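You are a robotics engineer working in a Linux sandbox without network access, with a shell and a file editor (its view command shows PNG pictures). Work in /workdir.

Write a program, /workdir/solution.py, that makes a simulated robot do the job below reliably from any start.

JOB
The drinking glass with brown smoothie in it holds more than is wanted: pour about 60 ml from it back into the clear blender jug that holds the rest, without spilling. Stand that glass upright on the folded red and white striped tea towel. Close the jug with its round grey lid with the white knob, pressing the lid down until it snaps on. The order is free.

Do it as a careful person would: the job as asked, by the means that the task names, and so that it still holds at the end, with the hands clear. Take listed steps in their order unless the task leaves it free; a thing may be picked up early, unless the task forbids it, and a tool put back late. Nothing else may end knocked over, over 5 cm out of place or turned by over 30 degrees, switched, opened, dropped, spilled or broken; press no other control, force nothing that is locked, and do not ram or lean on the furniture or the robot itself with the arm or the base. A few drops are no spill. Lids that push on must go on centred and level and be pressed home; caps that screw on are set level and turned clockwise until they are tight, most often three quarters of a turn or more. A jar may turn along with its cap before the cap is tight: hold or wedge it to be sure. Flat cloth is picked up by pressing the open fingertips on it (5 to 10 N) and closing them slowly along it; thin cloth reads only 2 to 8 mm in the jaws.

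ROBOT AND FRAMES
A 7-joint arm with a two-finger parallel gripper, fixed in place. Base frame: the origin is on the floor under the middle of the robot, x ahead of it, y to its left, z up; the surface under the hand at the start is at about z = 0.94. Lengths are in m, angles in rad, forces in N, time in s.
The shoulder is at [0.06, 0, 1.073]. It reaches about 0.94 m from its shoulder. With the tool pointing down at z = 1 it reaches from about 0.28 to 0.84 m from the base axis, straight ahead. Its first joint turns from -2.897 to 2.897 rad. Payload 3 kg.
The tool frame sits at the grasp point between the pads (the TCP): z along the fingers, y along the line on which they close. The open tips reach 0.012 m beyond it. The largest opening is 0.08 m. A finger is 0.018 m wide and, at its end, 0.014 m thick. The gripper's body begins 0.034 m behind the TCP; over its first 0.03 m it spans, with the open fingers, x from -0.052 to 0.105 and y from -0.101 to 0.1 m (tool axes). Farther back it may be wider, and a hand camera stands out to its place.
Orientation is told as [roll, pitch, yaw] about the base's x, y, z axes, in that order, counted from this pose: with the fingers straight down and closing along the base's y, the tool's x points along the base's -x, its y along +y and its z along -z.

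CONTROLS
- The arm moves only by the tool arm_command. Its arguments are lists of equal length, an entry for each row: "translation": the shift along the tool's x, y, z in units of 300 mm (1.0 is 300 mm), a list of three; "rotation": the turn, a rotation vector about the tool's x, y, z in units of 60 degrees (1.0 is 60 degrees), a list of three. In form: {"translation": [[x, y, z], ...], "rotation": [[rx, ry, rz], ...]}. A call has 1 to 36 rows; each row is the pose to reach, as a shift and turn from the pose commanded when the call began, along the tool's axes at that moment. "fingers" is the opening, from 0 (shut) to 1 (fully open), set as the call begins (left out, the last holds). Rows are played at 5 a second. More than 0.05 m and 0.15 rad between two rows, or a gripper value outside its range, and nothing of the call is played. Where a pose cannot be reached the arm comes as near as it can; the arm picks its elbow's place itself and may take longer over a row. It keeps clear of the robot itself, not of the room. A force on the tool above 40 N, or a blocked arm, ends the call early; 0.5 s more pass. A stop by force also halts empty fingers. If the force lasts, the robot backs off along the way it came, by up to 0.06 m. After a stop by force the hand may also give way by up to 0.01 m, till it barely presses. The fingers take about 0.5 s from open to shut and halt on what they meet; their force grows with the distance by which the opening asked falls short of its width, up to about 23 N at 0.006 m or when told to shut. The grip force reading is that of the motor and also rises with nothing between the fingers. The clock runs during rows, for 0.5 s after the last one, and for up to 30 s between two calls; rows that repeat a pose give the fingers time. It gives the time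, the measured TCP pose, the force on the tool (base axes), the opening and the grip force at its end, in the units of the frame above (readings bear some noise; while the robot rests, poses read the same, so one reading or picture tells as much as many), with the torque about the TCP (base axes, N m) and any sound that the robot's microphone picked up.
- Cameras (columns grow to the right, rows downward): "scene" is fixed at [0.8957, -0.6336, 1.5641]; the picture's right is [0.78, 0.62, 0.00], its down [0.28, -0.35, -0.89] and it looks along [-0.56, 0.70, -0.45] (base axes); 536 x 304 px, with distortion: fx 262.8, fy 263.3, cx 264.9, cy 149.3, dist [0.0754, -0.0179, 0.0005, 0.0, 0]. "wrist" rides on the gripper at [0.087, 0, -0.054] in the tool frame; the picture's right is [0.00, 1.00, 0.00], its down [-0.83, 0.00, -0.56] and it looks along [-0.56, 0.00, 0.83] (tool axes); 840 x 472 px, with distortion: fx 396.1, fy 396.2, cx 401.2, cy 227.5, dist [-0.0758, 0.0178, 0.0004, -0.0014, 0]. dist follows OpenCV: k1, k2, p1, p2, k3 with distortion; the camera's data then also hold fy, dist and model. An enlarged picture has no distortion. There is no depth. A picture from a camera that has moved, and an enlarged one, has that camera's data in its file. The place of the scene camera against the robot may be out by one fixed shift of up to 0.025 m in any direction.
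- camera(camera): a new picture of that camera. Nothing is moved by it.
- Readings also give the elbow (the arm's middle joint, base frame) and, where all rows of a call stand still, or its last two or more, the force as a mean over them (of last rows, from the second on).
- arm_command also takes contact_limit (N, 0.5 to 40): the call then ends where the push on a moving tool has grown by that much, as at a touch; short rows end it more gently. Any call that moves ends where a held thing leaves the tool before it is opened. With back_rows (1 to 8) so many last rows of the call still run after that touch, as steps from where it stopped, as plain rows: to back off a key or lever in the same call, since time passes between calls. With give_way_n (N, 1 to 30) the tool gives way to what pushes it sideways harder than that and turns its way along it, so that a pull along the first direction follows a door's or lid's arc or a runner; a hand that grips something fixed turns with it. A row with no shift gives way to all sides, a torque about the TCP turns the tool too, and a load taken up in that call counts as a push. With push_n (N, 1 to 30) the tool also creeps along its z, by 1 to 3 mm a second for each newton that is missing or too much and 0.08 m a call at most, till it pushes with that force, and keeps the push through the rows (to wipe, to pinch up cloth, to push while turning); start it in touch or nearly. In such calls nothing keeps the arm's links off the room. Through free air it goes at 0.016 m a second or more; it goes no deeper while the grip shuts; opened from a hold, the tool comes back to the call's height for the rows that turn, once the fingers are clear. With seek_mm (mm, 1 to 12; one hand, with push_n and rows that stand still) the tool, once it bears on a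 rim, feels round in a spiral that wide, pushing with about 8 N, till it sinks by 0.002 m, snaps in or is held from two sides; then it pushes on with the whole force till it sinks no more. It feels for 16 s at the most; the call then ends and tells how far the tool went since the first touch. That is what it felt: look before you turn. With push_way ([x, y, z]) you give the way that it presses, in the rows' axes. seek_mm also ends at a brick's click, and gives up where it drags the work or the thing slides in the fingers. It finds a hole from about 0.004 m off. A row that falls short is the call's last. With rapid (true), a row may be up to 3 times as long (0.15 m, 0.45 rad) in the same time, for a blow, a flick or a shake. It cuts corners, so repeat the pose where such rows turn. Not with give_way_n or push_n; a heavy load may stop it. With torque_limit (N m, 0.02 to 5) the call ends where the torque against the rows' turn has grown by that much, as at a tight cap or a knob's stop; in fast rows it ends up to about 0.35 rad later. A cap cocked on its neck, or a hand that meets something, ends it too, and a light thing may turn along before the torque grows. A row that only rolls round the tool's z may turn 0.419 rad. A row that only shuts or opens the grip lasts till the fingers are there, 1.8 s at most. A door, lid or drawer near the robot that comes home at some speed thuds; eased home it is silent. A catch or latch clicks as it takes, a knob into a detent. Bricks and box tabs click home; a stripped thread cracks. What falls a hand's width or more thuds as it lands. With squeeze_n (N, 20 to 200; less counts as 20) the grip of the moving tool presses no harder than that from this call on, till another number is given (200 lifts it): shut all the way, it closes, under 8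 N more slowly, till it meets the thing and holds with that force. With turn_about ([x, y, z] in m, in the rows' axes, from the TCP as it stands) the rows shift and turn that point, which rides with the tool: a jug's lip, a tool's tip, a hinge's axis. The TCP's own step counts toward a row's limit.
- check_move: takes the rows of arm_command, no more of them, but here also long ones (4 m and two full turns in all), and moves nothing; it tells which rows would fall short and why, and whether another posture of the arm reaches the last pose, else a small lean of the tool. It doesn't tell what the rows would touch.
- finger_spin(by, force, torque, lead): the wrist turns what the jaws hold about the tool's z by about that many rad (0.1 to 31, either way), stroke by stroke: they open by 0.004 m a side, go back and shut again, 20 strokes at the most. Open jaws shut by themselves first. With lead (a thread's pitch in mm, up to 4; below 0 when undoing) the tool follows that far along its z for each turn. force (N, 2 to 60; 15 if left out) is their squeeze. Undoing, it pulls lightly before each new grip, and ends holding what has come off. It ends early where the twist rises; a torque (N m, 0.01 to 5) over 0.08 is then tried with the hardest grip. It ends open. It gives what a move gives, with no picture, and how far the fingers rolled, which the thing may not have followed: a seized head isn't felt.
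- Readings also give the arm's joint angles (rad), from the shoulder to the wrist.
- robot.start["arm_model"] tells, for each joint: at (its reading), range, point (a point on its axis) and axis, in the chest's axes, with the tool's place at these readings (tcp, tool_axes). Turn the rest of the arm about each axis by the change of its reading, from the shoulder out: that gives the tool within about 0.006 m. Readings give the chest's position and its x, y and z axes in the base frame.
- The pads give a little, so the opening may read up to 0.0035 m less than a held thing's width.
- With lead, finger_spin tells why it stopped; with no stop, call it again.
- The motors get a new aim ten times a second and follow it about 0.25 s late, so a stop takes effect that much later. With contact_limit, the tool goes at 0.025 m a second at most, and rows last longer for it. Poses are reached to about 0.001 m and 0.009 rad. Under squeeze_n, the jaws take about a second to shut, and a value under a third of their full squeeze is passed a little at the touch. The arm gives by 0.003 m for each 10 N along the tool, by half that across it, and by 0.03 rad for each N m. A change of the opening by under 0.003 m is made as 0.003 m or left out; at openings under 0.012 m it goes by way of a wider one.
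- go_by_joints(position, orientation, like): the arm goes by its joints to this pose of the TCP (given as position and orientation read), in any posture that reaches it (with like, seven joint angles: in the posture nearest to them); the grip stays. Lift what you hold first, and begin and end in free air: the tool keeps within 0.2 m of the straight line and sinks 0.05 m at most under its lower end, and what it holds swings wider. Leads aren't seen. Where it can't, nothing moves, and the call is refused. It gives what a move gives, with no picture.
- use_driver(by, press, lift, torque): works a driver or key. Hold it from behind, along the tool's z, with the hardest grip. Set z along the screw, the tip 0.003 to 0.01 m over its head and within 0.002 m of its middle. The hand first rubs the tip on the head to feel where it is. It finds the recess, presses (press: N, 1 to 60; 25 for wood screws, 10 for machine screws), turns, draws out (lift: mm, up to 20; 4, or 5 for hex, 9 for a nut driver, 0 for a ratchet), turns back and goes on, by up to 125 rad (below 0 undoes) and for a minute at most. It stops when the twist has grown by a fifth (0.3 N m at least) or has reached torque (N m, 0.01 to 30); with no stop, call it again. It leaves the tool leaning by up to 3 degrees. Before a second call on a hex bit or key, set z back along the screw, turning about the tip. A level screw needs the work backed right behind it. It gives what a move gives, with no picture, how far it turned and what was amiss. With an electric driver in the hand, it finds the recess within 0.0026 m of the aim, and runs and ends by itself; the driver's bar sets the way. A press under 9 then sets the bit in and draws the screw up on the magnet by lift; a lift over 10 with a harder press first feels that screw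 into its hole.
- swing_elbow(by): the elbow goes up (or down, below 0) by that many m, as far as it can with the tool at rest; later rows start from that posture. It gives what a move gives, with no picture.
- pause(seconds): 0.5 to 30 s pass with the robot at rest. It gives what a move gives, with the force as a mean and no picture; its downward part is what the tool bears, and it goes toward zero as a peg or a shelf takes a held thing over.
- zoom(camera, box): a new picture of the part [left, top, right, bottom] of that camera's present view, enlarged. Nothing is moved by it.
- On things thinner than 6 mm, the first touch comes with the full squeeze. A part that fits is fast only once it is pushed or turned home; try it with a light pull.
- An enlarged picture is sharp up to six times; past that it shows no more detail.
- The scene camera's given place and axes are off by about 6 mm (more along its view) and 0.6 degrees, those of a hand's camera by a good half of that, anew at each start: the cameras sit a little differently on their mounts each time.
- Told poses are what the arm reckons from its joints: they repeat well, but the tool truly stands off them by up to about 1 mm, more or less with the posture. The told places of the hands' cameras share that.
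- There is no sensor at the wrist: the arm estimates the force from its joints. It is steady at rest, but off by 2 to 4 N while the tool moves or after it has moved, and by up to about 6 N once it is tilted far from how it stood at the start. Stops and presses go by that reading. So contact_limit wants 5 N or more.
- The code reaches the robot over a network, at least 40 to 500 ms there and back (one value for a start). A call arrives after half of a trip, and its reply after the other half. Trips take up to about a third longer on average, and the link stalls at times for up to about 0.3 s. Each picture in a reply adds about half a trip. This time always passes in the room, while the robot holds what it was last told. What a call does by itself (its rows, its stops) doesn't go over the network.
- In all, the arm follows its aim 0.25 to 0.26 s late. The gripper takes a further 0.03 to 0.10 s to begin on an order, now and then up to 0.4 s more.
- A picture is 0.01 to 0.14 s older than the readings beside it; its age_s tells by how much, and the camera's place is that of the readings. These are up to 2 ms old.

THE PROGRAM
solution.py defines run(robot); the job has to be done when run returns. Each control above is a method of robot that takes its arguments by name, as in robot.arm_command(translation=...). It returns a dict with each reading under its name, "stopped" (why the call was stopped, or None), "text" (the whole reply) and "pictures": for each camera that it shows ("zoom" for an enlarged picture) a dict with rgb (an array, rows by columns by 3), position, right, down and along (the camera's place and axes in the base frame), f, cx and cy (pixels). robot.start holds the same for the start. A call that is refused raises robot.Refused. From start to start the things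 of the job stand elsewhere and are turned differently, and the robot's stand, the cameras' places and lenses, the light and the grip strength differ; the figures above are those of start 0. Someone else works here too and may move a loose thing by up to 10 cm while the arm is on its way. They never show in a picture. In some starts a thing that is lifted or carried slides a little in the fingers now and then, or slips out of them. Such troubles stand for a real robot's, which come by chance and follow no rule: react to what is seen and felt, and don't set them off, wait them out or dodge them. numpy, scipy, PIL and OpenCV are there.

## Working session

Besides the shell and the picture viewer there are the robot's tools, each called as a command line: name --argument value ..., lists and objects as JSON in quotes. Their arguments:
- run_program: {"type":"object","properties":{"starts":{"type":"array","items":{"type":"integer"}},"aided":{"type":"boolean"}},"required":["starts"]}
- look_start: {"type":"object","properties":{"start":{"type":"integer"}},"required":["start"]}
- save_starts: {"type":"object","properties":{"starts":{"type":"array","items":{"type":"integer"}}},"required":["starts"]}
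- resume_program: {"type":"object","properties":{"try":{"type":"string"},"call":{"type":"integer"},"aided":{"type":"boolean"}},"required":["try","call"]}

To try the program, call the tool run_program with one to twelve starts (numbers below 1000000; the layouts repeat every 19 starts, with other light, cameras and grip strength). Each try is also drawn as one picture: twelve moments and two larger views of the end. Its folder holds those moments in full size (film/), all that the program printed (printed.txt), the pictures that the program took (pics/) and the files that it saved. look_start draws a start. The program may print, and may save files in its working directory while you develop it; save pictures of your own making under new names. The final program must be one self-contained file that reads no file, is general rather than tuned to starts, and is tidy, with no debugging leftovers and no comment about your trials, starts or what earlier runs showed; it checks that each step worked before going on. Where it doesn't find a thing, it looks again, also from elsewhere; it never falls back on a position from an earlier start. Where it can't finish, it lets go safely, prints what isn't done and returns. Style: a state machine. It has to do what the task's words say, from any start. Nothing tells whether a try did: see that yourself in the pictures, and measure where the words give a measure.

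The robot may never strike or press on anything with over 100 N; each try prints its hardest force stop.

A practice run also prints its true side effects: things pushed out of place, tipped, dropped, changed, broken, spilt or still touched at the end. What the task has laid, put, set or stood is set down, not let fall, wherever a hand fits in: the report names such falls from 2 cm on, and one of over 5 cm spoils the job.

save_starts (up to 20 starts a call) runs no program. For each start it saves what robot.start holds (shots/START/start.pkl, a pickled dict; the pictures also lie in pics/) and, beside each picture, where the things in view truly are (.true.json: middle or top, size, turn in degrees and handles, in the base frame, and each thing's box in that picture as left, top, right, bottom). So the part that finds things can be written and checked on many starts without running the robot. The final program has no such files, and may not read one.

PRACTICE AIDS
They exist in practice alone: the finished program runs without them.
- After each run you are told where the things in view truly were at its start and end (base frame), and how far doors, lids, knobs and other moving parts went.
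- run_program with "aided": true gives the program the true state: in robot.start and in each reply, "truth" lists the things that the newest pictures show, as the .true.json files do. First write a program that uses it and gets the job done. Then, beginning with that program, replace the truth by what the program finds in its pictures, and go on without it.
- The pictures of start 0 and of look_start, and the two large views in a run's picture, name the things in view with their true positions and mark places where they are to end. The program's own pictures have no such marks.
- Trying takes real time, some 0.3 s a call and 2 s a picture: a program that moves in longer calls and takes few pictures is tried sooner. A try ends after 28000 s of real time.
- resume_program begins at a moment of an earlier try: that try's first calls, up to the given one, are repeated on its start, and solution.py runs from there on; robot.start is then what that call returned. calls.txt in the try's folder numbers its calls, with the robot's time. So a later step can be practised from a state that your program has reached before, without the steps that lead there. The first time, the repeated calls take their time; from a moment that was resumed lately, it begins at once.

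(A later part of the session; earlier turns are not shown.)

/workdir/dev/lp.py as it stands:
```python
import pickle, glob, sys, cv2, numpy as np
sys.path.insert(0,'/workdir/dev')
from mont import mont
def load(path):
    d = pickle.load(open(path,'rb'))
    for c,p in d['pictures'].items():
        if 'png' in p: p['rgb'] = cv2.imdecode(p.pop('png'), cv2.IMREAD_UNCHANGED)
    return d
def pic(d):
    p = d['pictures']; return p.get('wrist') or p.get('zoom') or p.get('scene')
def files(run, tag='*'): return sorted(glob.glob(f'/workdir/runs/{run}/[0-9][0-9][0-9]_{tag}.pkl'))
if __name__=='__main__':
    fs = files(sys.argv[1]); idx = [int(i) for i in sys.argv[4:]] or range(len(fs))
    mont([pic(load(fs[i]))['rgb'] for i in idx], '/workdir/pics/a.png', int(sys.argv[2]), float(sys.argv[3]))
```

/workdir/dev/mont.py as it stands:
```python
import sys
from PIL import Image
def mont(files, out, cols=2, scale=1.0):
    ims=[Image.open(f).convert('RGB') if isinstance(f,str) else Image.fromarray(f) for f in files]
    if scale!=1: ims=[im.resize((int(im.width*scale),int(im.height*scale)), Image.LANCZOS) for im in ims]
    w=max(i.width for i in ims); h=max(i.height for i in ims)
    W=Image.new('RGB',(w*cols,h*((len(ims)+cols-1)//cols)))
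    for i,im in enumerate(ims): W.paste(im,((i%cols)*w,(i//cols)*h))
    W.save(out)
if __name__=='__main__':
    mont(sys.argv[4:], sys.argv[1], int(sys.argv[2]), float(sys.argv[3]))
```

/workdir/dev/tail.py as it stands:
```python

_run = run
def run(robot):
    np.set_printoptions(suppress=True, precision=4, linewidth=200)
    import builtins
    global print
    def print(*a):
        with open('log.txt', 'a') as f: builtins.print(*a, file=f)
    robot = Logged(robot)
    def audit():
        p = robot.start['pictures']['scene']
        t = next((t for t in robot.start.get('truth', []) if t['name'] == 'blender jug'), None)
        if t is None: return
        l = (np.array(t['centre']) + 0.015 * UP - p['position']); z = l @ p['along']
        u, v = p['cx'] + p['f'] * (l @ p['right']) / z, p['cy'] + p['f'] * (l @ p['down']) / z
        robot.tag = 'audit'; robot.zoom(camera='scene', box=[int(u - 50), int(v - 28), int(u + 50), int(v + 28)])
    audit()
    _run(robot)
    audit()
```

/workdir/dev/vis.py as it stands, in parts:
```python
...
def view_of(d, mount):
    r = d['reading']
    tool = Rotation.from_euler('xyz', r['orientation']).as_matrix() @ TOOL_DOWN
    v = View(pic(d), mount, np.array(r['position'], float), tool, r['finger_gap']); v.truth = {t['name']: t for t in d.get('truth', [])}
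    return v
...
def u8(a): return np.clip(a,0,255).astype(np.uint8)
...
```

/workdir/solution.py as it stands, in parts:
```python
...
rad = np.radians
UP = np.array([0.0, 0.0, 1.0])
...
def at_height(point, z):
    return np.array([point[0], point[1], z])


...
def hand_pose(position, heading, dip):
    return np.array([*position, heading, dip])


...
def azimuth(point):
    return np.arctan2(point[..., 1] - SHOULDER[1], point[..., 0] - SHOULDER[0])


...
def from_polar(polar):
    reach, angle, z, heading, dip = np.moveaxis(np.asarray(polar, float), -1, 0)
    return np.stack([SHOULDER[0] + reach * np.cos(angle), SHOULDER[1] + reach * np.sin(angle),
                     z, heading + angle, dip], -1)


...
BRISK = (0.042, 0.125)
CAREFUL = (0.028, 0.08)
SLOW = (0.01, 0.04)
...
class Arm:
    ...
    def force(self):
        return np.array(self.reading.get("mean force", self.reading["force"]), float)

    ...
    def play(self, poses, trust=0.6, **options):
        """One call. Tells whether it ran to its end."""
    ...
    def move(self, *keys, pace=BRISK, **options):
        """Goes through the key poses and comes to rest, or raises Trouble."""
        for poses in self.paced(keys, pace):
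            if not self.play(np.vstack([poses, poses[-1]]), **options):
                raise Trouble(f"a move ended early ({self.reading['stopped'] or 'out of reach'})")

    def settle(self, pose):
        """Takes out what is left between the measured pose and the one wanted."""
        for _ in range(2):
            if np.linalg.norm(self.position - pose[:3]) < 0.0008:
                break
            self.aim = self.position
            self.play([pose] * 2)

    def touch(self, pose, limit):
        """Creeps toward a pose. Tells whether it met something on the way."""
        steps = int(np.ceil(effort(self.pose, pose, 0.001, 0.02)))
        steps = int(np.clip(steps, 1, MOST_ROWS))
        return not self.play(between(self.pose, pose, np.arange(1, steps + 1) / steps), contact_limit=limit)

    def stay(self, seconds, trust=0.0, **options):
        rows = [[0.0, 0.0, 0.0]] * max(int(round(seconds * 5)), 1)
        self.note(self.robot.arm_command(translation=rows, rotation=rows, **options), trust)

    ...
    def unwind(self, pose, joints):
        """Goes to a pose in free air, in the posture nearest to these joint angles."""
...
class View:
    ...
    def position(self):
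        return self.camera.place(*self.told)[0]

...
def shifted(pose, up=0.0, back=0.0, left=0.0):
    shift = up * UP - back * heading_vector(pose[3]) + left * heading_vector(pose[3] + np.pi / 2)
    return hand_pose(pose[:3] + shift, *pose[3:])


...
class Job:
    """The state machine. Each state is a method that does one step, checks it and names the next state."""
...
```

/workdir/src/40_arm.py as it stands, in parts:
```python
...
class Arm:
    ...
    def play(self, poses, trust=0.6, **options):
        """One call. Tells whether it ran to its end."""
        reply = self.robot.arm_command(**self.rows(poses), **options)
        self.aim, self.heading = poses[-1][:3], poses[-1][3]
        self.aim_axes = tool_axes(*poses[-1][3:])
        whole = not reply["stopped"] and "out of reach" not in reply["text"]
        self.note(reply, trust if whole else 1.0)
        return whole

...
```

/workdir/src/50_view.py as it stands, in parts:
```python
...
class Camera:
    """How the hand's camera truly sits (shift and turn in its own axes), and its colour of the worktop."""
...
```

```bash
cd /workdir && python3 dev/lp.py 018_start53 2 0.8 76 77 78 79; ls runs/018_start53/film; python3 - <<'E'
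import pickle
for i in (77,78):
    import glob
    d=pickle.load(open(glob.glob(f'/workdir/runs/018_start53/{i:03d}_*')[0],'rb')); print({k:v for k,v in d['reading'].items()})
E
grep -n -i -E 'thud|heard|sound' runs/018_start53/trace.txt runs/018_start53/calls.txt | head
```

```text
00_0s.png
01_27s.png
02_69s.png
03_119s.png
04_154s.png
05_194s.png
06_241s.png
07_330s.png
08_417s.png
09_596s.png
10_737s.png
11_899s.png
{'stopped': None, 't': 543.3, 'position': [0.6286, -0.219, 1.0401], 'orientation': [0.004, -0.002, -1.067], 'force': [-0.7, -0.7, -0.1], 'ft_torque': [0.11, -0.12, 0.08], 'finger_gap': 0.0371, 'grasp_force': 34.9, 'joint angles': [-0.716, 0.223, 0.372, 1.878, -0.091, 1.054, 0.759], 'elbow': [0.1889, -0.0721, 1.3639], "joints allow a turn about the tool's z of": [1.222, -4.887], 'chest position': [0.0, -0.0001, 1.073], 'chest axes': [[1.0, 0.0, 0.0], [0.0, 1.0, 0.0], [0.0, 0.0, 1.0]]}
{'stopped': None, 't': 573.9, 'position': [0.3126, -0.228, 1.4395], 'orientation': [-0.003, 0.173, -0.74], 'force': [0.4, 0.1, 0.8], 'ft_torque': [-0.08, 0.15, 0.05], 'finger_gap': 0.0797, 'grasp_force': 0.0, 'joint angles': [-0.757, -0.274, 0.017, 1.337, 0.002, 2.253, -0.002], 'elbow': [0.057, 0.005, 1.4001], 'chest position': [0.0, -0.0002, 1.073], 'chest axes': [[1.0, 0.0, 0.0], [0.0, 1.0, 0.0001], [0.0, -0.0001, 1.0]]}
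```

View /workdir/pics/a.png

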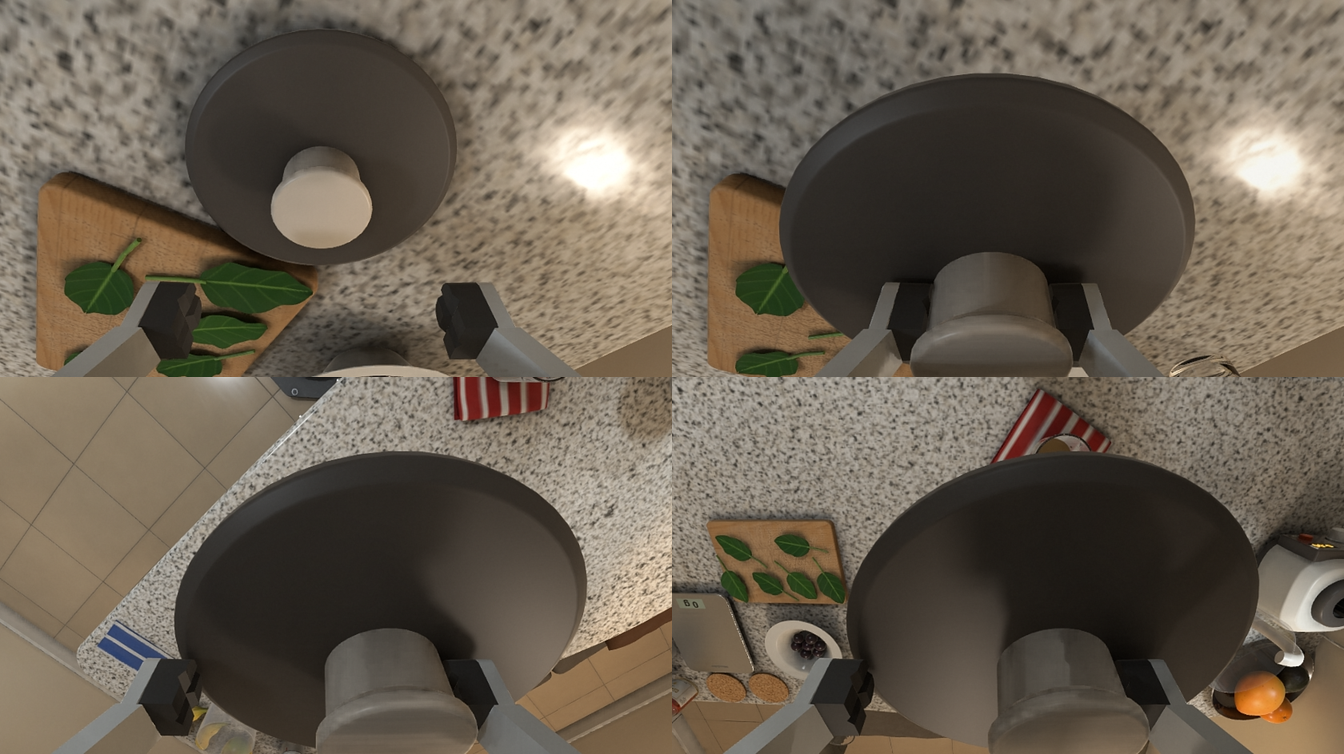

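```bash
cd /workdir && cat > dev/t33.py <<'E'
from vis import *
run='018_start53'
ims=[]
for i in (33,77,78,79):
    f=glob.glob(f'/workdir/runs/{run}/{i:03d}_*')[0]
    v=view_of(load(f),Camera()); x0=270 if i<78 else 340
    im=v.rgb[290:472,x0:x0+300]; im=255*(im/255)**0.6
    ims.append(cv2.resize(u8(im),None,fx=2.6,fy=2.6,interpolation=cv2.INTER_CUBIC))
cv2.imwrite('/workdir/pics/a.png',np.vstack([np.hstack(ims[:2]),np.hstack(ims[2:])])[...,::-1])
E
cd dev; python3 t33.py; grep -h 'lid grip' ../runs/018_start53/log.txt; cat ../shots/9/pics/000_scene.true.json | python3 -c "
import json,sys
t=json.load(sys.stdin); t=t if isinstance(t,list) else t.get('things',t)
print([x for x in t if 'lid' in x['name']])"; python3 - <<'E'
import pickle,glob
for f in sorted(glob.glob('/workdir/runs/016_start48/*take_lid*'))[:2]:
    d=pickle.load(open(f,'rb')); print([t for t in d.get('truth',[]) if 'lid' in t['name']])
E
```

```text
   lid grip [-0.6  0.8 18.7] [88.9  0.5] 0.0371 0.85
   lid grip [-0.4  0.3 18.6] [89.5  0.1] 0.0371 0.77
   lid grip [-0.1  0.3 18.9] [89.2  0.2] 0.0371 0.85
   lid grip [-0.5 -0.7 18.9] [89.1  1.5] 0.0371 0.83
[]
[]
[{'name': 'blender lid', 'centre': [0.63, -0.32, 0.964], 'size': [0.138, 0.138, 0.049], 'yaw': -90.0, 'tilt': 0, 'foot_top_z': [0.94, 0.989]}]
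```

View /workdir/pics/a.png

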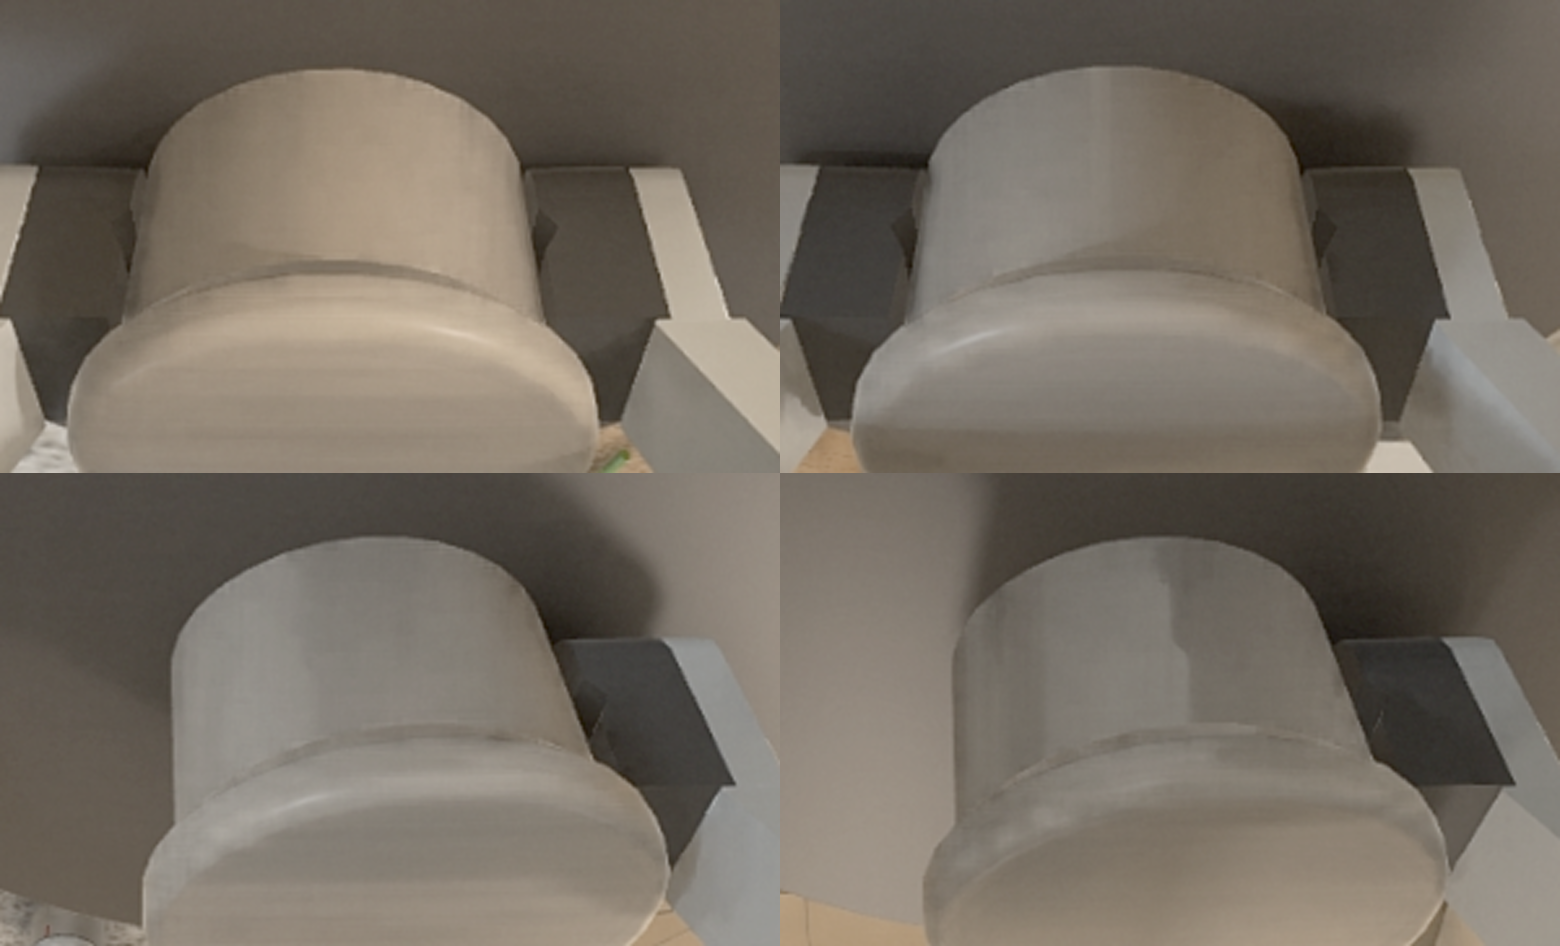

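```bash
cd /workdir && for r in 016_start48 016_start51 018_start55 018_start56 018_start57 016_start50; do echo == $r; grep -E '^   (jug \(|lid on jug|lid grip)' runs/$r/log.txt | tail -6 | cut -c1-90 | tr '\n' ' '; echo; grep -B2 -A6 'push_n' runs/$r/trace.txt | sed -e 's/q=\[[^]]*\]//' -e 's/arm_command//' | cut -c1-135; done; grep -h 'lid grip' runs/01[5-8]*/log.txt | awk '{print $(NF-1)}' | sort | uniq -c
```

```text
== 016_start48
   jug (array([0.5445, 0.16  , 0.94  ]), np.float64(0.1474044047175342))    lid grip [ 0.5  1.  18.9] [89.5  1.7] 0.0373 0.9    lid grip [-0.4  0.9 18.8] [89.   1.6] 0.0373 0.82    lid grip [-0.6  0.7 18.9] [89.1  1.4] 0.0373 0.88    lid grip [-0.7  0.9 18.6] [89.3  1.3] 0.0373 0.83    lid on jug [0.5415 0.1668 0.94  ] 
 n=6 {} t=223.8 p=[0.544, 0.1591, 1.2226] F=[-3.0, 0.4, 2.9] gap=0.0373   
 n=21 {'contact_limit': 6.0} t=227.9 p=[0.544, 0.1601, 1.2121] F=[1.0, 0.4, 2.6] gap=0.0373  stopped in row 17: the force on the tool c
 n=10 {'push_n': 15} t=230.6 p=[0.5443, 0.1605, 1.2103] F=[-0.2, 1.4, 13.6] gap=0.0373   snap
 n=3 {} t=231.9 p=[0.5443, 0.1605, 1.2104] F=[-1.3, 1.0, 5.5] gap=0.0372   
 n=3 {} t=233.1 p=[0.5443, 0.1604, 1.2105] F=[-0.8, 1.0, 1.4] gap=0.0372   
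 n=5 {'fingers': 1.0} t=235.8 p=[0.5444, 0.1601, 1.2106] F=[-1.9, -2.1, 0.5] gap=0.0794   
 n=6 {} t=237.6 p=[0.5443, 0.1596, 1.2404] F=[-2.6, 0.8, -0.5] gap=0.0794   
 n=5 {} t=239.3 p=[0.5443, 0.1611, 1.2753] F=[-1.5, -0.2, -2.3] gap=0.0794   
 n=16 {} t=243.6 p=[0.5385, 0.2029, 1.3409] F=[-2.7, 1.0, -0.9] gap=0.0794   
== 016_start51
   jug (array([0.3665, 0.1819, 0.94  ]), np.float64(0.14674820373050865))    lid grip [ 0.4 -0.3 18.9] [89.8  0.8] 0.0374 0.87    lid grip [ 1.2 -1.3 18.9] [89.6  0.3] 0.0371 0.85    lid grip [ 1.3 -1.  18.7] [89.8  0.3] 0.0371 0.93    lid grip [ 1.5 -1.1 18.9] [89.9  0.2] 0.0371 0.85    lid on jug [0.3647 0.1879 0.94  ] 
 n=6 {} t=220.7 p=[0.3676, 0.1836, 1.2233] F=[0.2, 2.3, 2.0] gap=0.0371   
 n=21 {'contact_limit': 6.0} t=224.6 p=[0.3679, 0.1845, 1.2115] F=[1.8, 5.2, 1.1] gap=0.0371  stopped in row 17: the force on the tool 
 n=10 {'push_n': 15} t=227.2 p=[0.3682, 0.1853, 1.2101] F=[2.5, 5.7, 11.8] gap=0.0371   snap
 n=3 {} t=228.3 p=[0.3679, 0.1847, 1.2103] F=[2.4, 6.4, 2.4] gap=0.0371   
 n=5 {'fingers': 1.0} t=230.9 p=[0.368, 0.1852, 1.2108] F=[2.8, 2.3, 0.3] gap=0.0794   
 n=6 {} t=232.7 p=[0.3669, 0.1836, 1.2385] F=[0.6, 2.9, -0.6] gap=0.0794   
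 n=5 {} t=234.3 p=[0.368, 0.185, 1.2751] F=[1.2, 1.0, -1.5] gap=0.0794   
 n=12 {} t=238.0 p=[0.3727, 0.2236, 1.3413] F=[1.9, 3.1, -1.2] gap=0.0794   
picture 44 inspect
== 018_start55
   jug (array([0.3521, 0.2128, 0.94  ]), np.float64(0.1464786822097156))    lid grip [-1.2 -0.5 18.8] [89.6  0.1] 0.0374 0.91    lid grip [-2.   0.7 18.1] [89.4 -0.1] 0.0374 0.84    lid grip [-1.9  0.7 18.7] [89.4 -0.3] 0.0374 0.94    lid grip [-1.9  0.9 18.3] [89.5 -0.3] 0.0374 0.87    lid on jug [0.3527 0.2133 0.94  ] 
 n=6 {} t=213.4 p=[0.3513, 0.2111, 1.223] F=[0.6, -0.6, -1.5] gap=0.0374   
 n=22 {'contact_limit': 6.0} t=217.9 p=[0.3513, 0.2113, 1.2094] F=[-0.5, -0.1, -0.1] gap=0.0374  stopped in row 19: the force on the to
 n=10 {'push_n': 15} t=220.7 p=[0.3515, 0.2116, 1.2083] F=[1.4, 4.2, 14.4] gap=0.0374   snap
 n=3 {} t=222.0 p=[0.3514, 0.2113, 1.2084] F=[1.0, 3.4, 3.6] gap=0.0374   
 n=3 {} t=223.3 p=[0.3512, 0.2115, 1.2084] F=[2.2, 2.1, 1.2] gap=0.0374   
 n=5 {'fingers': 1.0} t=226.0 p=[0.3515, 0.2117, 1.2083] F=[-0.8, -0.4, -0.8] gap=0.0797   
 n=6 {} t=227.9 p=[0.3509, 0.211, 1.2374] F=[-0.7, -0.5, -1.7] gap=0.0797   
 n=5 {} t=229.6 p=[0.3518, 0.2111, 1.2726] F=[-0.5, 0.6, 0.3] gap=0.0797   
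 n=11 {} t=233.1 p=[0.3935, 0.2096, 1.3412] F=[-1.7, 2.1, -2.3] gap=0.0797   
== 018_start56
   jug (array([0.523 , 0.2743, 0.94  ]), np.float64(0.14712318885252634))    lid grip [-0.2 -0.1 19.1] [89.  -1.1] 0.0372 0.89    lid grip [ 1.2  1.2 19.3] [88.9 -0.7] 0.0372 0.75    lid grip [ 1.   0.9 18.8] [89.2 -0.3] 0.0372 0.72    lid grip [ 1.1  1.  19.7] [89.4 -1.2] 0.0372 0.79    lid on jug [0.5228 0.275  0.94  ] 
 n=6 {} t=211.0 p=[0.525, 0.2738, 1.2242] F=[1.5, 0.1, 0.8] gap=0.0372   
 n=22 {'contact_limit': 6.0} t=215.4 p=[0.5244, 0.2746, 1.2118] F=[2.0, 0.7, -0.4] gap=0.0372  stopped in row 19: the force on the tool
 n=10 {'push_n': 15} t=218.0 p=[0.5247, 0.2751, 1.2101] F=[3.0, 1.5, 12.7] gap=0.0372   snap
 n=3 {} t=219.3 p=[0.5245, 0.2746, 1.2102] F=[2.3, 1.4, 4.4] gap=0.0372   
 n=3 {} t=220.5 p=[0.5244, 0.2744, 1.2105] F=[2.6, 1.0, 2.0] gap=0.0372   
 n=5 {'fingers': 1.0} t=222.6 p=[0.5241, 0.2734, 1.2099] F=[0.1, -2.0, 1.3] gap=0.08   
 n=6 {} t=224.4 p=[0.5243, 0.273, 1.2395] F=[-0.2, -0.9, -1.3] gap=0.08   
 n=5 {} t=226.1 p=[0.5247, 0.2735, 1.2752] F=[-0.7, -0.3, 0.3] gap=0.08   
 n=14 {} t=230.2 p=[0.5563, 0.2473, 1.3407] F=[-1.6, 0.6, -1.3] gap=0.08   
== 018_start57
   jug (array([0.5507, 0.2033, 0.94  ]), np.float64(0.14713700034264918))    lid grip [ 0.5  0.1 19. ] [89.5  0.5] 0.0374 0.91    lid grip [ 1.1  0.6 19.2] [88.9 -0.2] 0.0373 0.81    lid grip [ 1.6  0.6 19.1] [89.  -0.5] 0.0373 0.75    lid grip [ 1.2  0.7 19.1] [89.4 -0.4] 0.0374 0.82    lid on jug [0.5499 0.2035 0.94  ] 
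 n=6 {} t=202.6 p=[0.5519, 0.2036, 1.2236] F=[-0.6, -1.6, -1.7] gap=0.0374   
 n=21 {'contact_limit': 6.0} t=206.6 p=[0.5521, 0.2041, 1.2117] F=[-1.4, 1.7, -1.0] gap=0.0374  stopped in row 17: the force on the too
 n=10 {'push_n': 15} t=209.2 p=[0.5518, 0.2047, 1.2105] F=[-2.2, 2.7, 13.8] gap=0.0374   snap
 n=3 {} t=210.4 p=[0.5519, 0.2042, 1.2106] F=[-2.4, 2.2, 5.7] gap=0.0374   
 n=3 {} t=211.6 p=[0.5524, 0.2034, 1.2106] F=[-1.4, 0.8, 2.5] gap=0.0374   
 n=3 {} t=212.8 p=[0.5523, 0.2035, 1.2106] F=[-1.0, 0.6, 1.2] gap=0.0374   
 n=5 {'fingers': 1.0} t=214.8 p=[0.5526, 0.2032, 1.2102] F=[-0.5, -2.1, -0.8] gap=0.0799   
 n=6 {} t=216.6 p=[0.5522, 0.2025, 1.24] F=[0.4, -0.4, 0.4] gap=0.0799   
 n=5 {} t=218.2 p=[0.5529, 0.2026, 1.2747] F=[0.4, 0.2, -0.7] gap=0.0799   
== 016_start50
   jug (array([0.569, 0.188, 0.94 ]), np.float64(0.14713099079132166))    lid grip [ 0.2  0.5 18.9] [89.6  0.2] 0.0376 0.92    lid grip [ 0.9 -0.8 18.5] [89.   0.3] 0.0376 0.82    lid grip [ 0.8 -0.8 18.5] [88.6 -0.1] 0.0376 0.78    lid grip [ 0.8 -0.3 18.3] [89.2  0.3] 0.0376 0.82    lid on jug [0.5705 0.1866 0.94  ] 
 n=6 {} t=236.1 p=[0.5697, 0.1886, 1.2231] F=[2.1, -0.6, -0.5] gap=0.0376   
 n=22 {'contact_limit': 6.0} t=240.2 p=[0.5706, 0.1889, 1.2113] F=[3.6, 0.5, 0.8] gap=0.0376  stopped in row 17: the force on the tool 
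 n=10 {'push_n': 15} t=242.9 p=[0.5706, 0.189, 1.211] F=[4.0, 0.4, 14.8] gap=0.0376   
 n=10 {'push_n': 22} t=245.6 p=[0.5709, 0.189, 1.2102] F=[6.4, 1.0, 21.3] gap=0.0376   snap
 n=3 {} t=246.8 p=[0.5709, 0.189, 1.2102] F=[6.0, 1.2, 6.2] gap=0.0376   
 n=3 {} t=248.1 p=[0.5708, 0.1889, 1.2102] F=[6.1, 1.3, 0.8] gap=0.0376   
 n=5 {'fingers': 1.0} t=250.0 p=[0.5703, 0.1886, 1.2102] F=[3.3, 0.9, 1.7] gap=0.08   
 n=6 {} t=251.9 p=[0.5699, 0.1885, 1.2406] F=[2.4, -0.8, -0.8] gap=0.08   
 n=5 {} t=253.6 p=[0.5707, 0.1886, 1.275] F=[4.1, 0.3, -1.8] gap=0.08   
 n=14 {} t=257.6 p=[0.5963, 0.156, 1.3415] F=[1.9, 0.3, -0.2] gap=0.08   
      8 0.0371
     14 0.0372
     10 0.0373
     17 0.0374
      7 0.0375
      8 0.0376
      4 0.0377
```

```bash
cd /workdir && cat dev/build.sh && cat > dev/ex6.py <<'E'

def run(robot):
    import builtins
    def print(*a):
        with open('log.txt', 'a') as f: builtins.print(*a, file=f)
    np.set_printoptions(suppress=True, precision=1, linewidth=200)
    job = Job(robot); arm = job.arm
    def truth():
        r = robot.camera(camera='wrist')
        t = [t for t in r['truth'] if t['name'] == 'blender lid'][0]
        return np.array(t['centre']), t['tilt'], r
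    arm.unwind(from_polar([0.5, rad(-21), 1.25, np.pi, rad(90)]), [rad(-21), -0.1, 0, 1.5, 0, 1.6, 0])
    c, _, _ = truth()
    rng = np.random.default_rng(1)
    for rep in range(3):
      for squeeze in (200, 20):
        for height in (0.0360, 0.0370, 0.0380, 0.0390):
          for press in (0, 15):
            home = at_height(c, 0.94); heading = azimuth(home) + rad(rng.uniform(120, 240))
            grasp = hand_pose(home + height * UP, heading, rad(90))
            arm.move(shifted(grasp, 0.02), pace=BRISK); arm.move(grasp, pace=SLOW); arm.settle(grasp)
            z0 = arm.position[2]
            arm.stay(1.2, fingers=0.0, squeeze_n=squeeze); gap = arm.gap
            arm.move(shifted(grasp, 0.012), pace=SLOW)
            unloaded = arm.force
            arm.touch(shifted(grasp, -0.009), 6.0); zt = arm.position[2]
            zp = 0
            if press:
                arm.stay(2.0, push_n=press); zp = arm.position[2]
                for _ in range(4):
                    load = arm.force[2] - unloaded[2]
                    if load > 3.0:
                        arm.aim = arm.position
                        arm.play([shifted(arm.pose, 0.00035 * load)] * 3, trust=1.0)
            load = arm.force[2] - unloaded[2]; at = arm.position
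            arm.stay(1.0, fingers=1.0)
            c2, tilt, r = truth()
            d = (c2 - at_height(at, 0.9645)) @ arm.axes * 1000
            print(squeeze, height, press, 'z %.1f touch %.1f press %.1f gap %.1f load %.1f' % ((z0 - .94) * 1000, (zt - .94) * 1000, zp and (zp - .94) * 1000, gap * 1000, load), d, tilt, 'STUCK' if abs(d[1]) > 8 else '')
            if abs(d[1]) > 15:
                for k in range(3):
                    arm.stay(1.2, fingers=0.0, squeeze_n=20); arm.stay(1.0, fingers=1.0)
                    c2, tilt, r = truth(); d = (c2 - at_height(at, 0.9645)) @ arm.axes * 1000
                    print('   again', d, tilt)
                    if abs(d[1]) < 15: break
            arm.move(shifted(arm.pose, 0.03), pace=CAREFUL)
            c = c2
E
cat src/*.py dev/ex6.py | grep -v '#D$' > solution.py
```

```text
cd /workdir; python3 - "$@" <<'PY'
import glob, sys
parts=[open(f).read().strip('\n') for f in sorted(glob.glob('src/*.py'))]
if 'final' not in sys.argv: parts+=[open('dev/log.py').read(), open('dev/tail.py').read()]
else: parts=['\n'.join(l for l in p.split('\n') if not l.endswith('#D')) for p in parts]
open('solution.py','w').write('\n\n\n'.join(parts)+'\n')
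PY
python3 -m pyflakes solution.py 2>/dev/null || python3 -c "import ast;ast.parse(open('/workdir/solution.py').read())"
```

run_program --starts '[53]' --aided true

```text
start 53: the program ran to its end; ended at 1170 s after 563 calls; force stops 0; side effects: none; picture: runs/019_start53/film.png
truly, at the start (base frame, m): patterned glass middle [0.807, 0.081, 0.997], turned 114.0 degrees; blender jug middle [0.615, 0.381, 1.063], turned -101.0 degrees; folded tea towel middle [0.38, 0.096, 0.948], turned 58.0 degrees
truly, at the end (base frame, m): patterned glass middle [0.807, 0.081, 0.997], turned 114.0 degrees; blender jug middle [0.615, 0.381, 1.063], turned -101.0 degrees; folded tea towel middle [0.38, 0.096, 0.948], turned 58.0 degrees; blender lid middle [0.633, -0.209, 0.964], turned -136.0 degrees; spinach leaf middle [0.617, -0.333, 0.959], turned 20.0 degrees; spinach leaf middle [0.616, -0.399, 0.959], turned 38.0 degrees; spinach leaf middle [0.542, -0.37, 0.96], turned -102.0 degrees; jabuticaba berry middle [0.783, -0.378, 0.957], turned 98.0 degrees; jabuticaba berry middle [0.764, -0.394, 0.957], turned 146.0 degrees; wooden board middle [0.583, -0.43, 0.948], turned -91.0 degrees; spinach leaf middle [0.632, -0.445, 0.96], turned -128.0 degrees; berry dish middle [0.785, -0.405, 0.96], turned -90.0 degrees; jabuticaba berry middle [0.803, -0.389, 0.956], turned 52.0 degrees; jabuticaba berry middle [0.784, -0.408, 0.956], turned -88.0 degrees; jabuticaba berry middle [0.765, -0.425, 0.956], turned -167.0 degrees; jabuticaba berry middle [0.806, -0.418, 0.957], turned 1.0 degrees
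```

```bash
cd /workdir && cat runs/019_start53/log.txt
```

```text
200 0.036 0 z 35.8 touch 35.0 press 0.0 gap 37.4 load 1.7 [0.5 0.4 0.5] 0 
200 0.036 15 z 35.9 touch 35.5 press 35.5 gap 36.8 load 2.4 [ 0.9 21.2 -0.5] 0 STUCK
   again [1.3 0.1 0.5] 0
200 0.037 0 z 36.6 touch 35.4 press 0.0 gap 37.4 load 2.0 [ 0.1 20.1  0.5] 0 STUCK
   again [0.8 0.4 0.5] 0
200 0.037 15 z 37.3 touch 34.6 press 34.4 gap 37.4 load 1.4 [-0.5 -0.5  0.5] 0 
200 0.038 0 z 37.8 touch 35.4 press 0.0 gap 37.1 load 3.0 [-0.  21.4 -0.4] 0 STUCK
   again [0.6 0.2 0.5] 0
200 0.038 15 z 37.8 touch 35.5 press 35.1 gap 37.1 load 1.5 [ -0.1 -19.    0.4] 0 STUCK
   again [0.7 0.2 0.5] 0
200 0.039 0 z 38.9 touch 35.3 press 0.0 gap 42.9 load 1.6 [-0.3 21.1 -0.4] 1 STUCK
   again [-0.5 22.  -0.4] 0
   again [-0.3 21.1  0.6] 0
   again [-0.3 21.1 -0.4] 0
200 0.039 15 z 38.9 touch 35.4 press 35.3 gap 37.1 load 2.0 [ -0.6 -22.   -0.4] 0 STUCK
   again [ 0.5 -0.5  0.5] 0
20 0.036 0 z 35.8 touch 34.7 press 0.0 gap 37.8 load 2.1 [0.3 0.3 0.5] 0 
20 0.036 15 z 36.4 touch 35.5 press 35.3 gap 37.4 load 0.9 [ -0.3 -20.5  -1.6] 1 STUCK
   again [ -0.3 -20.5  -0.5] 1
   again [  0.2 -18.3   0.5] 0
   again [-0.2  0.1  0.5] 0
20 0.037 0 z 37.0 touch 34.8 press 0.0 gap 37.4 load 2.1 [ 0.8 -0.1  0.5] 0 
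20 0.037 15 z 36.6 touch 35.2 press 35.1 gap 37.8 load 2.0 [0.1 0.3 0.5] 0 
20 0.038 0 z 37.9 touch 35.7 press 0.0 gap 37.4 load 1.9 [ -0.3 -20.6  -0.5] 1 STUCK
   again [-0.8  0.6  0.5] 0
20 0.038 15 z 38.0 touch 35.3 press 35.2 gap 37.4 load 1.9 [ 0.7 -0.6  0.5] 0 
20 0.039 0 z 39.0 touch 39.6 press 0.0 gap 42.9 load 4.9 [-0.1  0.8  0.5] 0 
20 0.039 15 z 39.2 touch 39.6 press 34.2 gap 42.9 load -1.2 [-0.4 -0.1  0.5] 0 
200 0.036 0 z 36.0 touch 34.7 press 0.0 gap 37.4 load 1.9 [ 0.3 -0.1  0.5] 0 
200 0.036 15 z 35.7 touch 34.2 press 34.1 gap 37.4 load 1.5 [-0.2  0.1  0.5] 0 
200 0.037 0 z 37.2 touch 34.6 press 0.0 gap 37.4 load 1.5 [-0.3 -0.2  0.5] 0 
200 0.037 15 z 37.2 touch 35.4 press 35.4 gap 37.4 load 2.6 [  0.1 -20.5   0.4] 0 STUCK
   again [ 0.4 21.2 -0.4] 0
   again [  0.1 -20.5  -0.5] 0
   again [-0.2 -0.7  0.5] 0
200 0.038 0 z 37.7 touch 35.5 press 0.0 gap 37.4 load 1.9 [ -0.  -21.3  -0.5] 0 STUCK
   again [-0.6 21.2 -0.5] 1
   again [ -1.  -21.5  -0.4] 0
   again [-0.8 -0.1  0.5] 0
200 0.038 15 z 37.9 touch 35.7 press 35.1 gap 37.1 load 2.7 [  0.1 -21.4  -0.5] 1 STUCK
   again [ -0.5 -20.6  -0.5] 1
   again [-0.1  0.6  0.5] 0
200 0.039 0 z 39.1 touch 41.4 press 0.0 gap 42.9 load 2.4 [-0.4 -1.5  0.5] 0 
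200 0.039 15 z 38.9 touch 35.2 press 35.0 gap 37.4 load 0.8 [0.7 0.3 0.5] 0 
20 0.036 0 z 36.3 touch 34.9 press 0.0 gap 37.8 load 2.1 [0.1 0.2 0.5] 0 
20 0.036 15 z 36.1 touch 35.3 press 35.1 gap 37.8 load 1.9 [0.1 0.1 0.5] 0 
20 0.037 0 z 36.5 touch 35.0 press 0.0 gap 37.8 load 2.1 [0.4 0.3 0.5] 0 
20 0.037 15 z 36.6 touch 35.2 press 35.1 gap 37.4 load 1.4 [-0.5  0.7  0.5] 0 
20 0.038 0 z 38.1 touch 34.9 press 0.0 gap 37.4 load 1.5 [ 0.1 -0.4  0.5] 0 
20 0.038 15 z 37.7 touch 35.4 press 35.3 gap 37.8 load 2.3 [-0.   0.4  0.5] 0 
20 0.039 0 z 38.8 touch 35.1 press 0.0 gap 42.2 load 1.5 [-0.5  1.1  0.5] 0 
20 0.039 15 z 38.8 touch 38.7 press 35.4 gap 43.2 load 1.7 [  0.3 -21.4  -0.5] 1 STUCK
   again [-0.2 -0.8  0.5] 0
200 0.036 0 z 36.6 touch 34.9 press 0.0 gap 37.4 load 2.4 [-1.   0.3  0.5] 0 
200 0.036 15 z 35.9 touch 35.2 press 35.0 gap 37.4 load 1.8 [-0.1 -4.3  0.5] 0 
200 0.037 0 z 36.6 touch 35.6 press 0.0 gap 37.4 load 2.7 [-0.1  0.   0.5] 0 
200 0.037 15 z 37.2 touch 35.5 press 35.4 gap 37.4 load 1.8 [ 0.3 20.9  0.5] 0 STUCK
   again [-0.3 -0.2  0.5] 0
200 0.038 0 z 38.0 touch 34.6 press 0.0 gap 37.1 load 1.4 [-0.2  0.6  0.5] 0 
200 0.038 15 z 37.8 touch 35.6 press 35.1 gap 37.1 load 1.9 [ 0.1 21.2 -0.5] 1 STUCK
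   again [ 0.1 21.2 -0.5] 0
   again [0.1 0.3 0.5] 0
200 0.039 0 z 39.1 touch 36.2 press 0.0 gap 42.9 load 2.1 [ -0.3 -21.3  -0.4] 1 STUCK
   again [-0.5 20.7 -0.5] 1
   again [-0.5 20.7 -0.4] 0
   again [-0.3 -0.3  0.5] 0
200 0.039 15 z 38.8 touch 35.3 press 35.2 gap 37.4 load 2.6 [-0.1  0.4  0.5] 0 
20 0.036 0 z 35.6 touch 35.5 press 0.0 gap 37.1 load 3.6 [ -0.3 -21.6  -0.5] 1 STUCK
   again [ 1.2 21.4 -0.4] 1
   again [0.9 0.3 0.5] 0
20 0.036 15 z 35.5 touch 35.1 press 34.9 gap 37.8 load 1.2 [-0.1 -0.4  0.5] 0 
20 0.037 0 z 37.0 touch 34.9 press 0.0 gap 37.8 load 2.7 [ 0.2 -0.   0.5] 0 
20 0.037 15 z 37.0 touch 34.9 press 34.8 gap 37.8 load 2.2 [ 0.7 -0.3  0.5] 0 
20 0.038 0 z 37.5 touch 35.3 press 0.0 gap 37.8 load 3.0 [-0.6  0.7  0.5] 0 
20 0.038 15 z 38.3 touch 34.9 press 34.8 gap 37.4 load 1.6 [0.2 0.7 0.5] 0 
20 0.039 0 z 38.8 touch 34.9 press 0.0 gap 37.4 load 2.7 [ 0.1 -0.4  0.5] 0 
20 0.039 15 z 39.3 touch 39.5 press 39.3 gap 43.2 load 1.0 [0.1 0.1 0.5] 0 
```

```bash
cd /workdir && python3 - <<'E'
s=open('dev/ex6.py').read()
s=s.replace("for rep in range(3):","for rep in range(4):").replace("for height in (0.0360, 0.0370, 0.0380, 0.0390):","for lift in (0.0008, 0.0016, 0.003):").replace("home = at_height(c, 0.94);","height = 0.037; home = at_height(c, 0.94);")
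s=s.replace("            load = arm.force[2] - unloaded[2]; at = arm.position","            arm.aim = arm.position; arm.play([shifted(arm.pose, lift)] * 3, trust=1.0); zr = arm.position[2]\n            load = arm.force[2] - unloaded[2]; at = arm.position")
s=s.replace("print(squeeze, height, press,","print(squeeze, lift, press, 'rel %.1f' % ((zr - .94) * 1000),")
open('dev/ex6.py','w').write(s)
E
cat src/*.py dev/ex6.py | grep -v '#D$' > solution.py
```

```text
(no output)
```

run_program --starts '[53]' --aided true

```text
start 53: the program ran to its end; ended at 1218 s after 604 calls; force stops 0; side effects: none; picture: runs/020_start53/film.png
truly, at the start (base frame, m): patterned glass middle [0.807, 0.081, 0.997], turned 114.0 degrees; blender jug middle [0.615, 0.381, 1.063], turned -101.0 degrees; folded tea towel middle [0.38, 0.096, 0.948], turned 58.0 degrees
truly, at the end (base frame, m): patterned glass middle [0.807, 0.081, 0.997], turned 114.0 degrees; blender jug middle [0.615, 0.381, 1.063], turned -101.0 degrees; folded tea towel middle [0.38, 0.096, 0.948], turned 58.0 degrees; blender lid middle [0.63, -0.223, 0.964], turned -81.0 degrees; spinach leaf middle [0.618, -0.338, 0.959], turned 18.0 degrees; spinach leaf middle [0.616, -0.402, 0.959], turned 37.0 degrees; spinach leaf middle [0.543, -0.374, 0.96], turned -102.0 degrees; jabuticaba berry middle [0.764, -0.394, 0.957], turned 146.0 degrees; jabuticaba berry middle [0.783, -0.378, 0.957], turned 98.0 degrees; wooden board middle [0.583, -0.435, 0.948], turned -91.0 degrees; spinach leaf middle [0.632, -0.449, 0.96], turned -128.0 degrees; berry dish middle [0.785, -0.405, 0.96], turned -90.0 degrees; jabuticaba berry middle [0.803, -0.389, 0.956], turned 52.0 degrees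; jabuticaba berry middle [0.784, -0.408, 0.956], turned -88.0 degrees; jabuticaba berry middle [0.765, -0.425, 0.956], turned -167.0 degrees; jabuticaba berry middle [0.785, -0.434, 0.957], turned -41.0 degrees
```

```bash
cd /workdir && grep -v again runs/020_start53/log.txt | sort -k2,2 -k1,1 -k3,3 | cut -c1-110
```

```text
20 0.0008 0 rel 35.9 z 37.3 touch 35.1 press 0.0 gap 37.8 load 1.0 [ 0.2 -0.3  0.5] 0 
20 0.0008 0 rel 36.1 z 37.1 touch 35.5 press 0.0 gap 37.8 load 1.2 [ 0.8 -0.8  0.5] 0 
20 0.0008 0 rel 36.1 z 37.2 touch 35.4 press 0.0 gap 37.8 load -0.1 [ -0.1 -20.6  -0.6] 1 STUCK
20 0.0008 0 rel 36.2 z 37.2 touch 35.5 press 0.0 gap 37.8 load 1.6 [-0.6 20.4 -0.5] 0 STUCK
20 0.0008 15 rel 35.8 z 37.3 touch 35.2 press 35.1 gap 37.4 load 0.9 [0.1 0.6 0.5] 0 
20 0.0008 15 rel 36.0 z 37.4 touch 35.3 press 35.2 gap 37.8 load -0.2 [-0.   0.2  0.5] 0 
20 0.0008 15 rel 36.3 z 37.2 touch 35.3 press 35.2 gap 37.8 load 0.0 [-0.5  0.7  0.5] 0 
20 0.0008 15 rel 37.2 z 37.2 touch 35.8 press 35.2 gap 37.4 load 0.6 [  1.2 -19.3   0.5] 0 STUCK
200 0.0008 0 rel 36.0 z 37.0 touch 35.4 press 0.0 gap 37.4 load -0.3 [-0.2 20.1 -0.5] 1 STUCK
200 0.0008 0 rel 36.2 z 37.4 touch 35.4 press 0.0 gap 37.1 load 2.6 [ 0.2 -0.8  0.5] 0 
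200 0.0008 0 rel 36.3 z 36.9 touch 35.9 press 0.0 gap 37.1 load -0.1 [ 0.5 21.1 -1.6] 1 STUCK
200 0.0008 0 rel 36.4 z 37.1 touch 35.6 press 0.0 gap 37.4 load -0.5 [-0.5 -2.6  0.5] 0 
200 0.0008 15 rel 36.2 z 36.8 touch 35.8 press 35.4 gap 37.1 load 2.1 [ 0.1 20.7 -1.6] 1 STUCK
200 0.0008 15 rel 36.3 z 37.3 touch 35.0 press 34.9 gap 37.4 load 1.8 [0.3 0.1 0.5] 0 
200 0.0008 15 rel 37.0 z 36.8 touch 35.9 press 35.0 gap 37.4 load 1.6 [  1.  -19.4   0.5] 0 STUCK
200 0.0008 15 rel 37.1 z 36.7 touch 35.6 press 35.5 gap 37.4 load 0.5 [-0.7 18.   0.5] 0 STUCK
20 0.0016 0 rel 36.5 z 37.0 touch 35.2 press 0.0 gap 37.4 load -1.5 [ -0.4 -20.2   0.4] 0 STUCK
20 0.0016 0 rel 36.6 z 36.7 touch 35.3 press 0.0 gap 37.4 load 1.1 [-0.1 -0.   0.5] 0 
20 0.0016 0 rel 36.6 z 36.8 touch 35.5 press 0.0 gap 37.4 load 1.2 [-0.8 -1.7  0.5] 0 
20 0.0016 0 rel 37.1 z 36.6 touch 35.4 press 0.0 gap 37.4 load 0.3 [ 0.6 -0.8  0.5] 0 
20 0.0016 15 rel 35.9 z 37.0 touch 35.5 press 35.3 gap 37.4 load -0.0 [0.3 1.  0.5] 0 
20 0.0016 15 rel 37.1 z 36.8 touch 35.1 press 35.0 gap 37.4 load 0.8 [ 0.7 -0.1  0.5] 0 
20 0.0016 15 rel 37.1 z 36.9 touch 35.1 press 35.0 gap 37.4 load 1.8 [0.4 0.1 0.5] 0 
20 0.0016 15 rel 37.2 z 36.5 touch 35.2 press 35.2 gap 37.8 load -0.4 [ 0.5 -0.4  0.5] 0 
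200 0.0016 0 rel 36.3 z 36.9 touch 34.6 press 0.0 gap 37.1 load 2.3 [ 0.4 -0.1  0.5] 0 
200 0.0016 0 rel 37.1 z 36.8 touch 35.6 press 0.0 gap 37.1 load 1.2 [  0.4 -20.6  -1.6] 1 STUCK
200 0.0016 0 rel 37.2 z 36.8 touch 35.1 press 0.0 gap 37.4 load 0.3 [-0.1 -0.3  0.5] 0 
200 0.0016 0 rel 37.5 z 37.0 touch 35.7 press 0.0 gap 37.1 load -0.7 [  0.1 -20.8  -2.6] 1 STUCK
200 0.0016 15 rel 36.8 z 37.6 touch 35.5 press 35.4 gap 37.4 load 0.8 [-1.4 20.7 -1.5] 0 STUCK
200 0.0016 15 rel 37.0 z 37.1 touch 35.7 press 35.6 gap 37.1 load 1.2 [-0.6 20.4 -1.5] 0 STUCK
200 0.0016 15 rel 38.2 z 36.9 touch 35.6 press 35.3 gap 37.1 load 0.3 [  0.8 -21.1  -2.5] 1 STUCK
200 0.0016 15 rel 39.4 z 37.2 touch 35.6 press 35.2 gap 37.1 load 0.2 [-0.6 20.7 -3.5] 1 STUCK
20 0.003 0 rel 37.7 z 36.6 touch 34.7 press 0.0 gap 37.4 load -0.8 [-0.  -0.2  0.5] 0 
20 0.003 0 rel 38.0 z 37.1 touch 35.2 press 0.0 gap 37.4 load 0.3 [-0.1  0.7  0.5] 0 
20 0.003 0 rel 38.1 z 37.4 touch 35.0 press 0.0 gap 37.8 load 1.8 [ 0.4 -1.5  0.5] 0 
20 0.003 0 rel 38.2 z 36.5 touch 35.4 press 0.0 gap 37.4 load 0.7 [-1.   0.1  0.5] 0 
20 0.003 15 rel 37.7 z 37.1 touch 35.2 press 35.1 gap 37.8 load 1.1 [ 0.4 -1.5  0.5] 0 
20 0.003 15 rel 37.8 z 37.3 touch 34.8 press 34.7 gap 37.8 load 0.5 [-0.2 -0.2  0.5] 0 
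20 0.003 15 rel 37.9 z 37.4 touch 35.2 press 35.0 gap 37.4 load 1.1 [-0.  -0.1  0.5] 0 
20 0.003 15 rel 39.7 z 37.3 touch 35.5 press 35.4 gap 37.8 load 0.3 [ -0.2 -21.5  -4.4] 0 STUCK
200 0.003 0 rel 38.0 z 37.2 touch 35.6 press 0.0 gap 37.1 load 0.9 [ -0.3 -20.8  -2.5] 1 STUCK
200 0.003 0 rel 38.0 z 37.5 touch 35.2 press 0.0 gap 37.1 load 0.7 [-0.1 -0.6  0.5] 0 
200 0.003 0 rel 38.1 z 37.5 touch 34.9 press 0.0 gap 37.1 load -0.9 [ 0.2 -1.   0.5] 0 
200 0.003 0 rel 38.2 z 37.3 touch 35.3 press 0.0 gap 37.1 load -1.4 [-0.  -0.2  0.5] 0 
200 0.003 15 rel 35.9 z 37.1 touch 34.5 press 34.4 gap 37.4 load -1.4 [-0.2  0.3  0.5] 0 
200 0.003 15 rel 38.8 z 36.4 touch 35.2 press 34.8 gap 37.4 load 1.2 [1.1 0.1 0.5] 0 
200 0.003 15 rel 39.3 z 37.0 touch 35.5 press 35.2 gap 37.4 load -0.3 [ 0.2 20.4 -3.6] 1 STUCK
200 0.003 15 rel 39.3 z 37.3 touch 35.6 press 35.5 gap 37.1 load 0.2 [-0.1 18.1  0.5] 0 STUCK
```

```bash
cd /workdir && python3 - <<'E'
s=open('dev/ex6.py').read()
s=s.replace("for rep in range(4):","for rep in range(6):").replace("for squeeze in (200, 20):","for squeeze in (0.0378, 0.0386, 0.0394, 0.0402):").replace("for lift in (0.0008, 0.0016, 0.003):","for lift in (0.0,):").replace("height = 0.037;","height = 0.0365;")
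s=s.replace("arm.stay(1.2, fingers=0.0, squeeze_n=squeeze); gap = arm.gap","arm.stay(1.2, fingers=squeeze / 0.08, squeeze_n=20); gap = arm.gap; gf = arm.reading['grasp_force']")
s=s.replace("            unloaded = arm.force\n","            unloaded = arm.force; ch, th, _ = truth(); hang = (ch - arm.position) @ arm.axes * 1000\n")
s=s.replace("            arm.aim = arm.position; arm.play([shifted(arm.pose, lift)] * 3, trust=1.0); zr = arm.position[2]\n","")
s=s.replace("print(squeeze, lift, press, 'rel %.1f' % ((zr - .94) * 1000),","print(squeeze, press, 'gf', gf, 'hang', hang, th,")
open('dev/ex6.py','w').write(s)
E
cat src/*.py dev/ex6.py | grep -v '#D$' > solution.py
```

```text
(no output)
```

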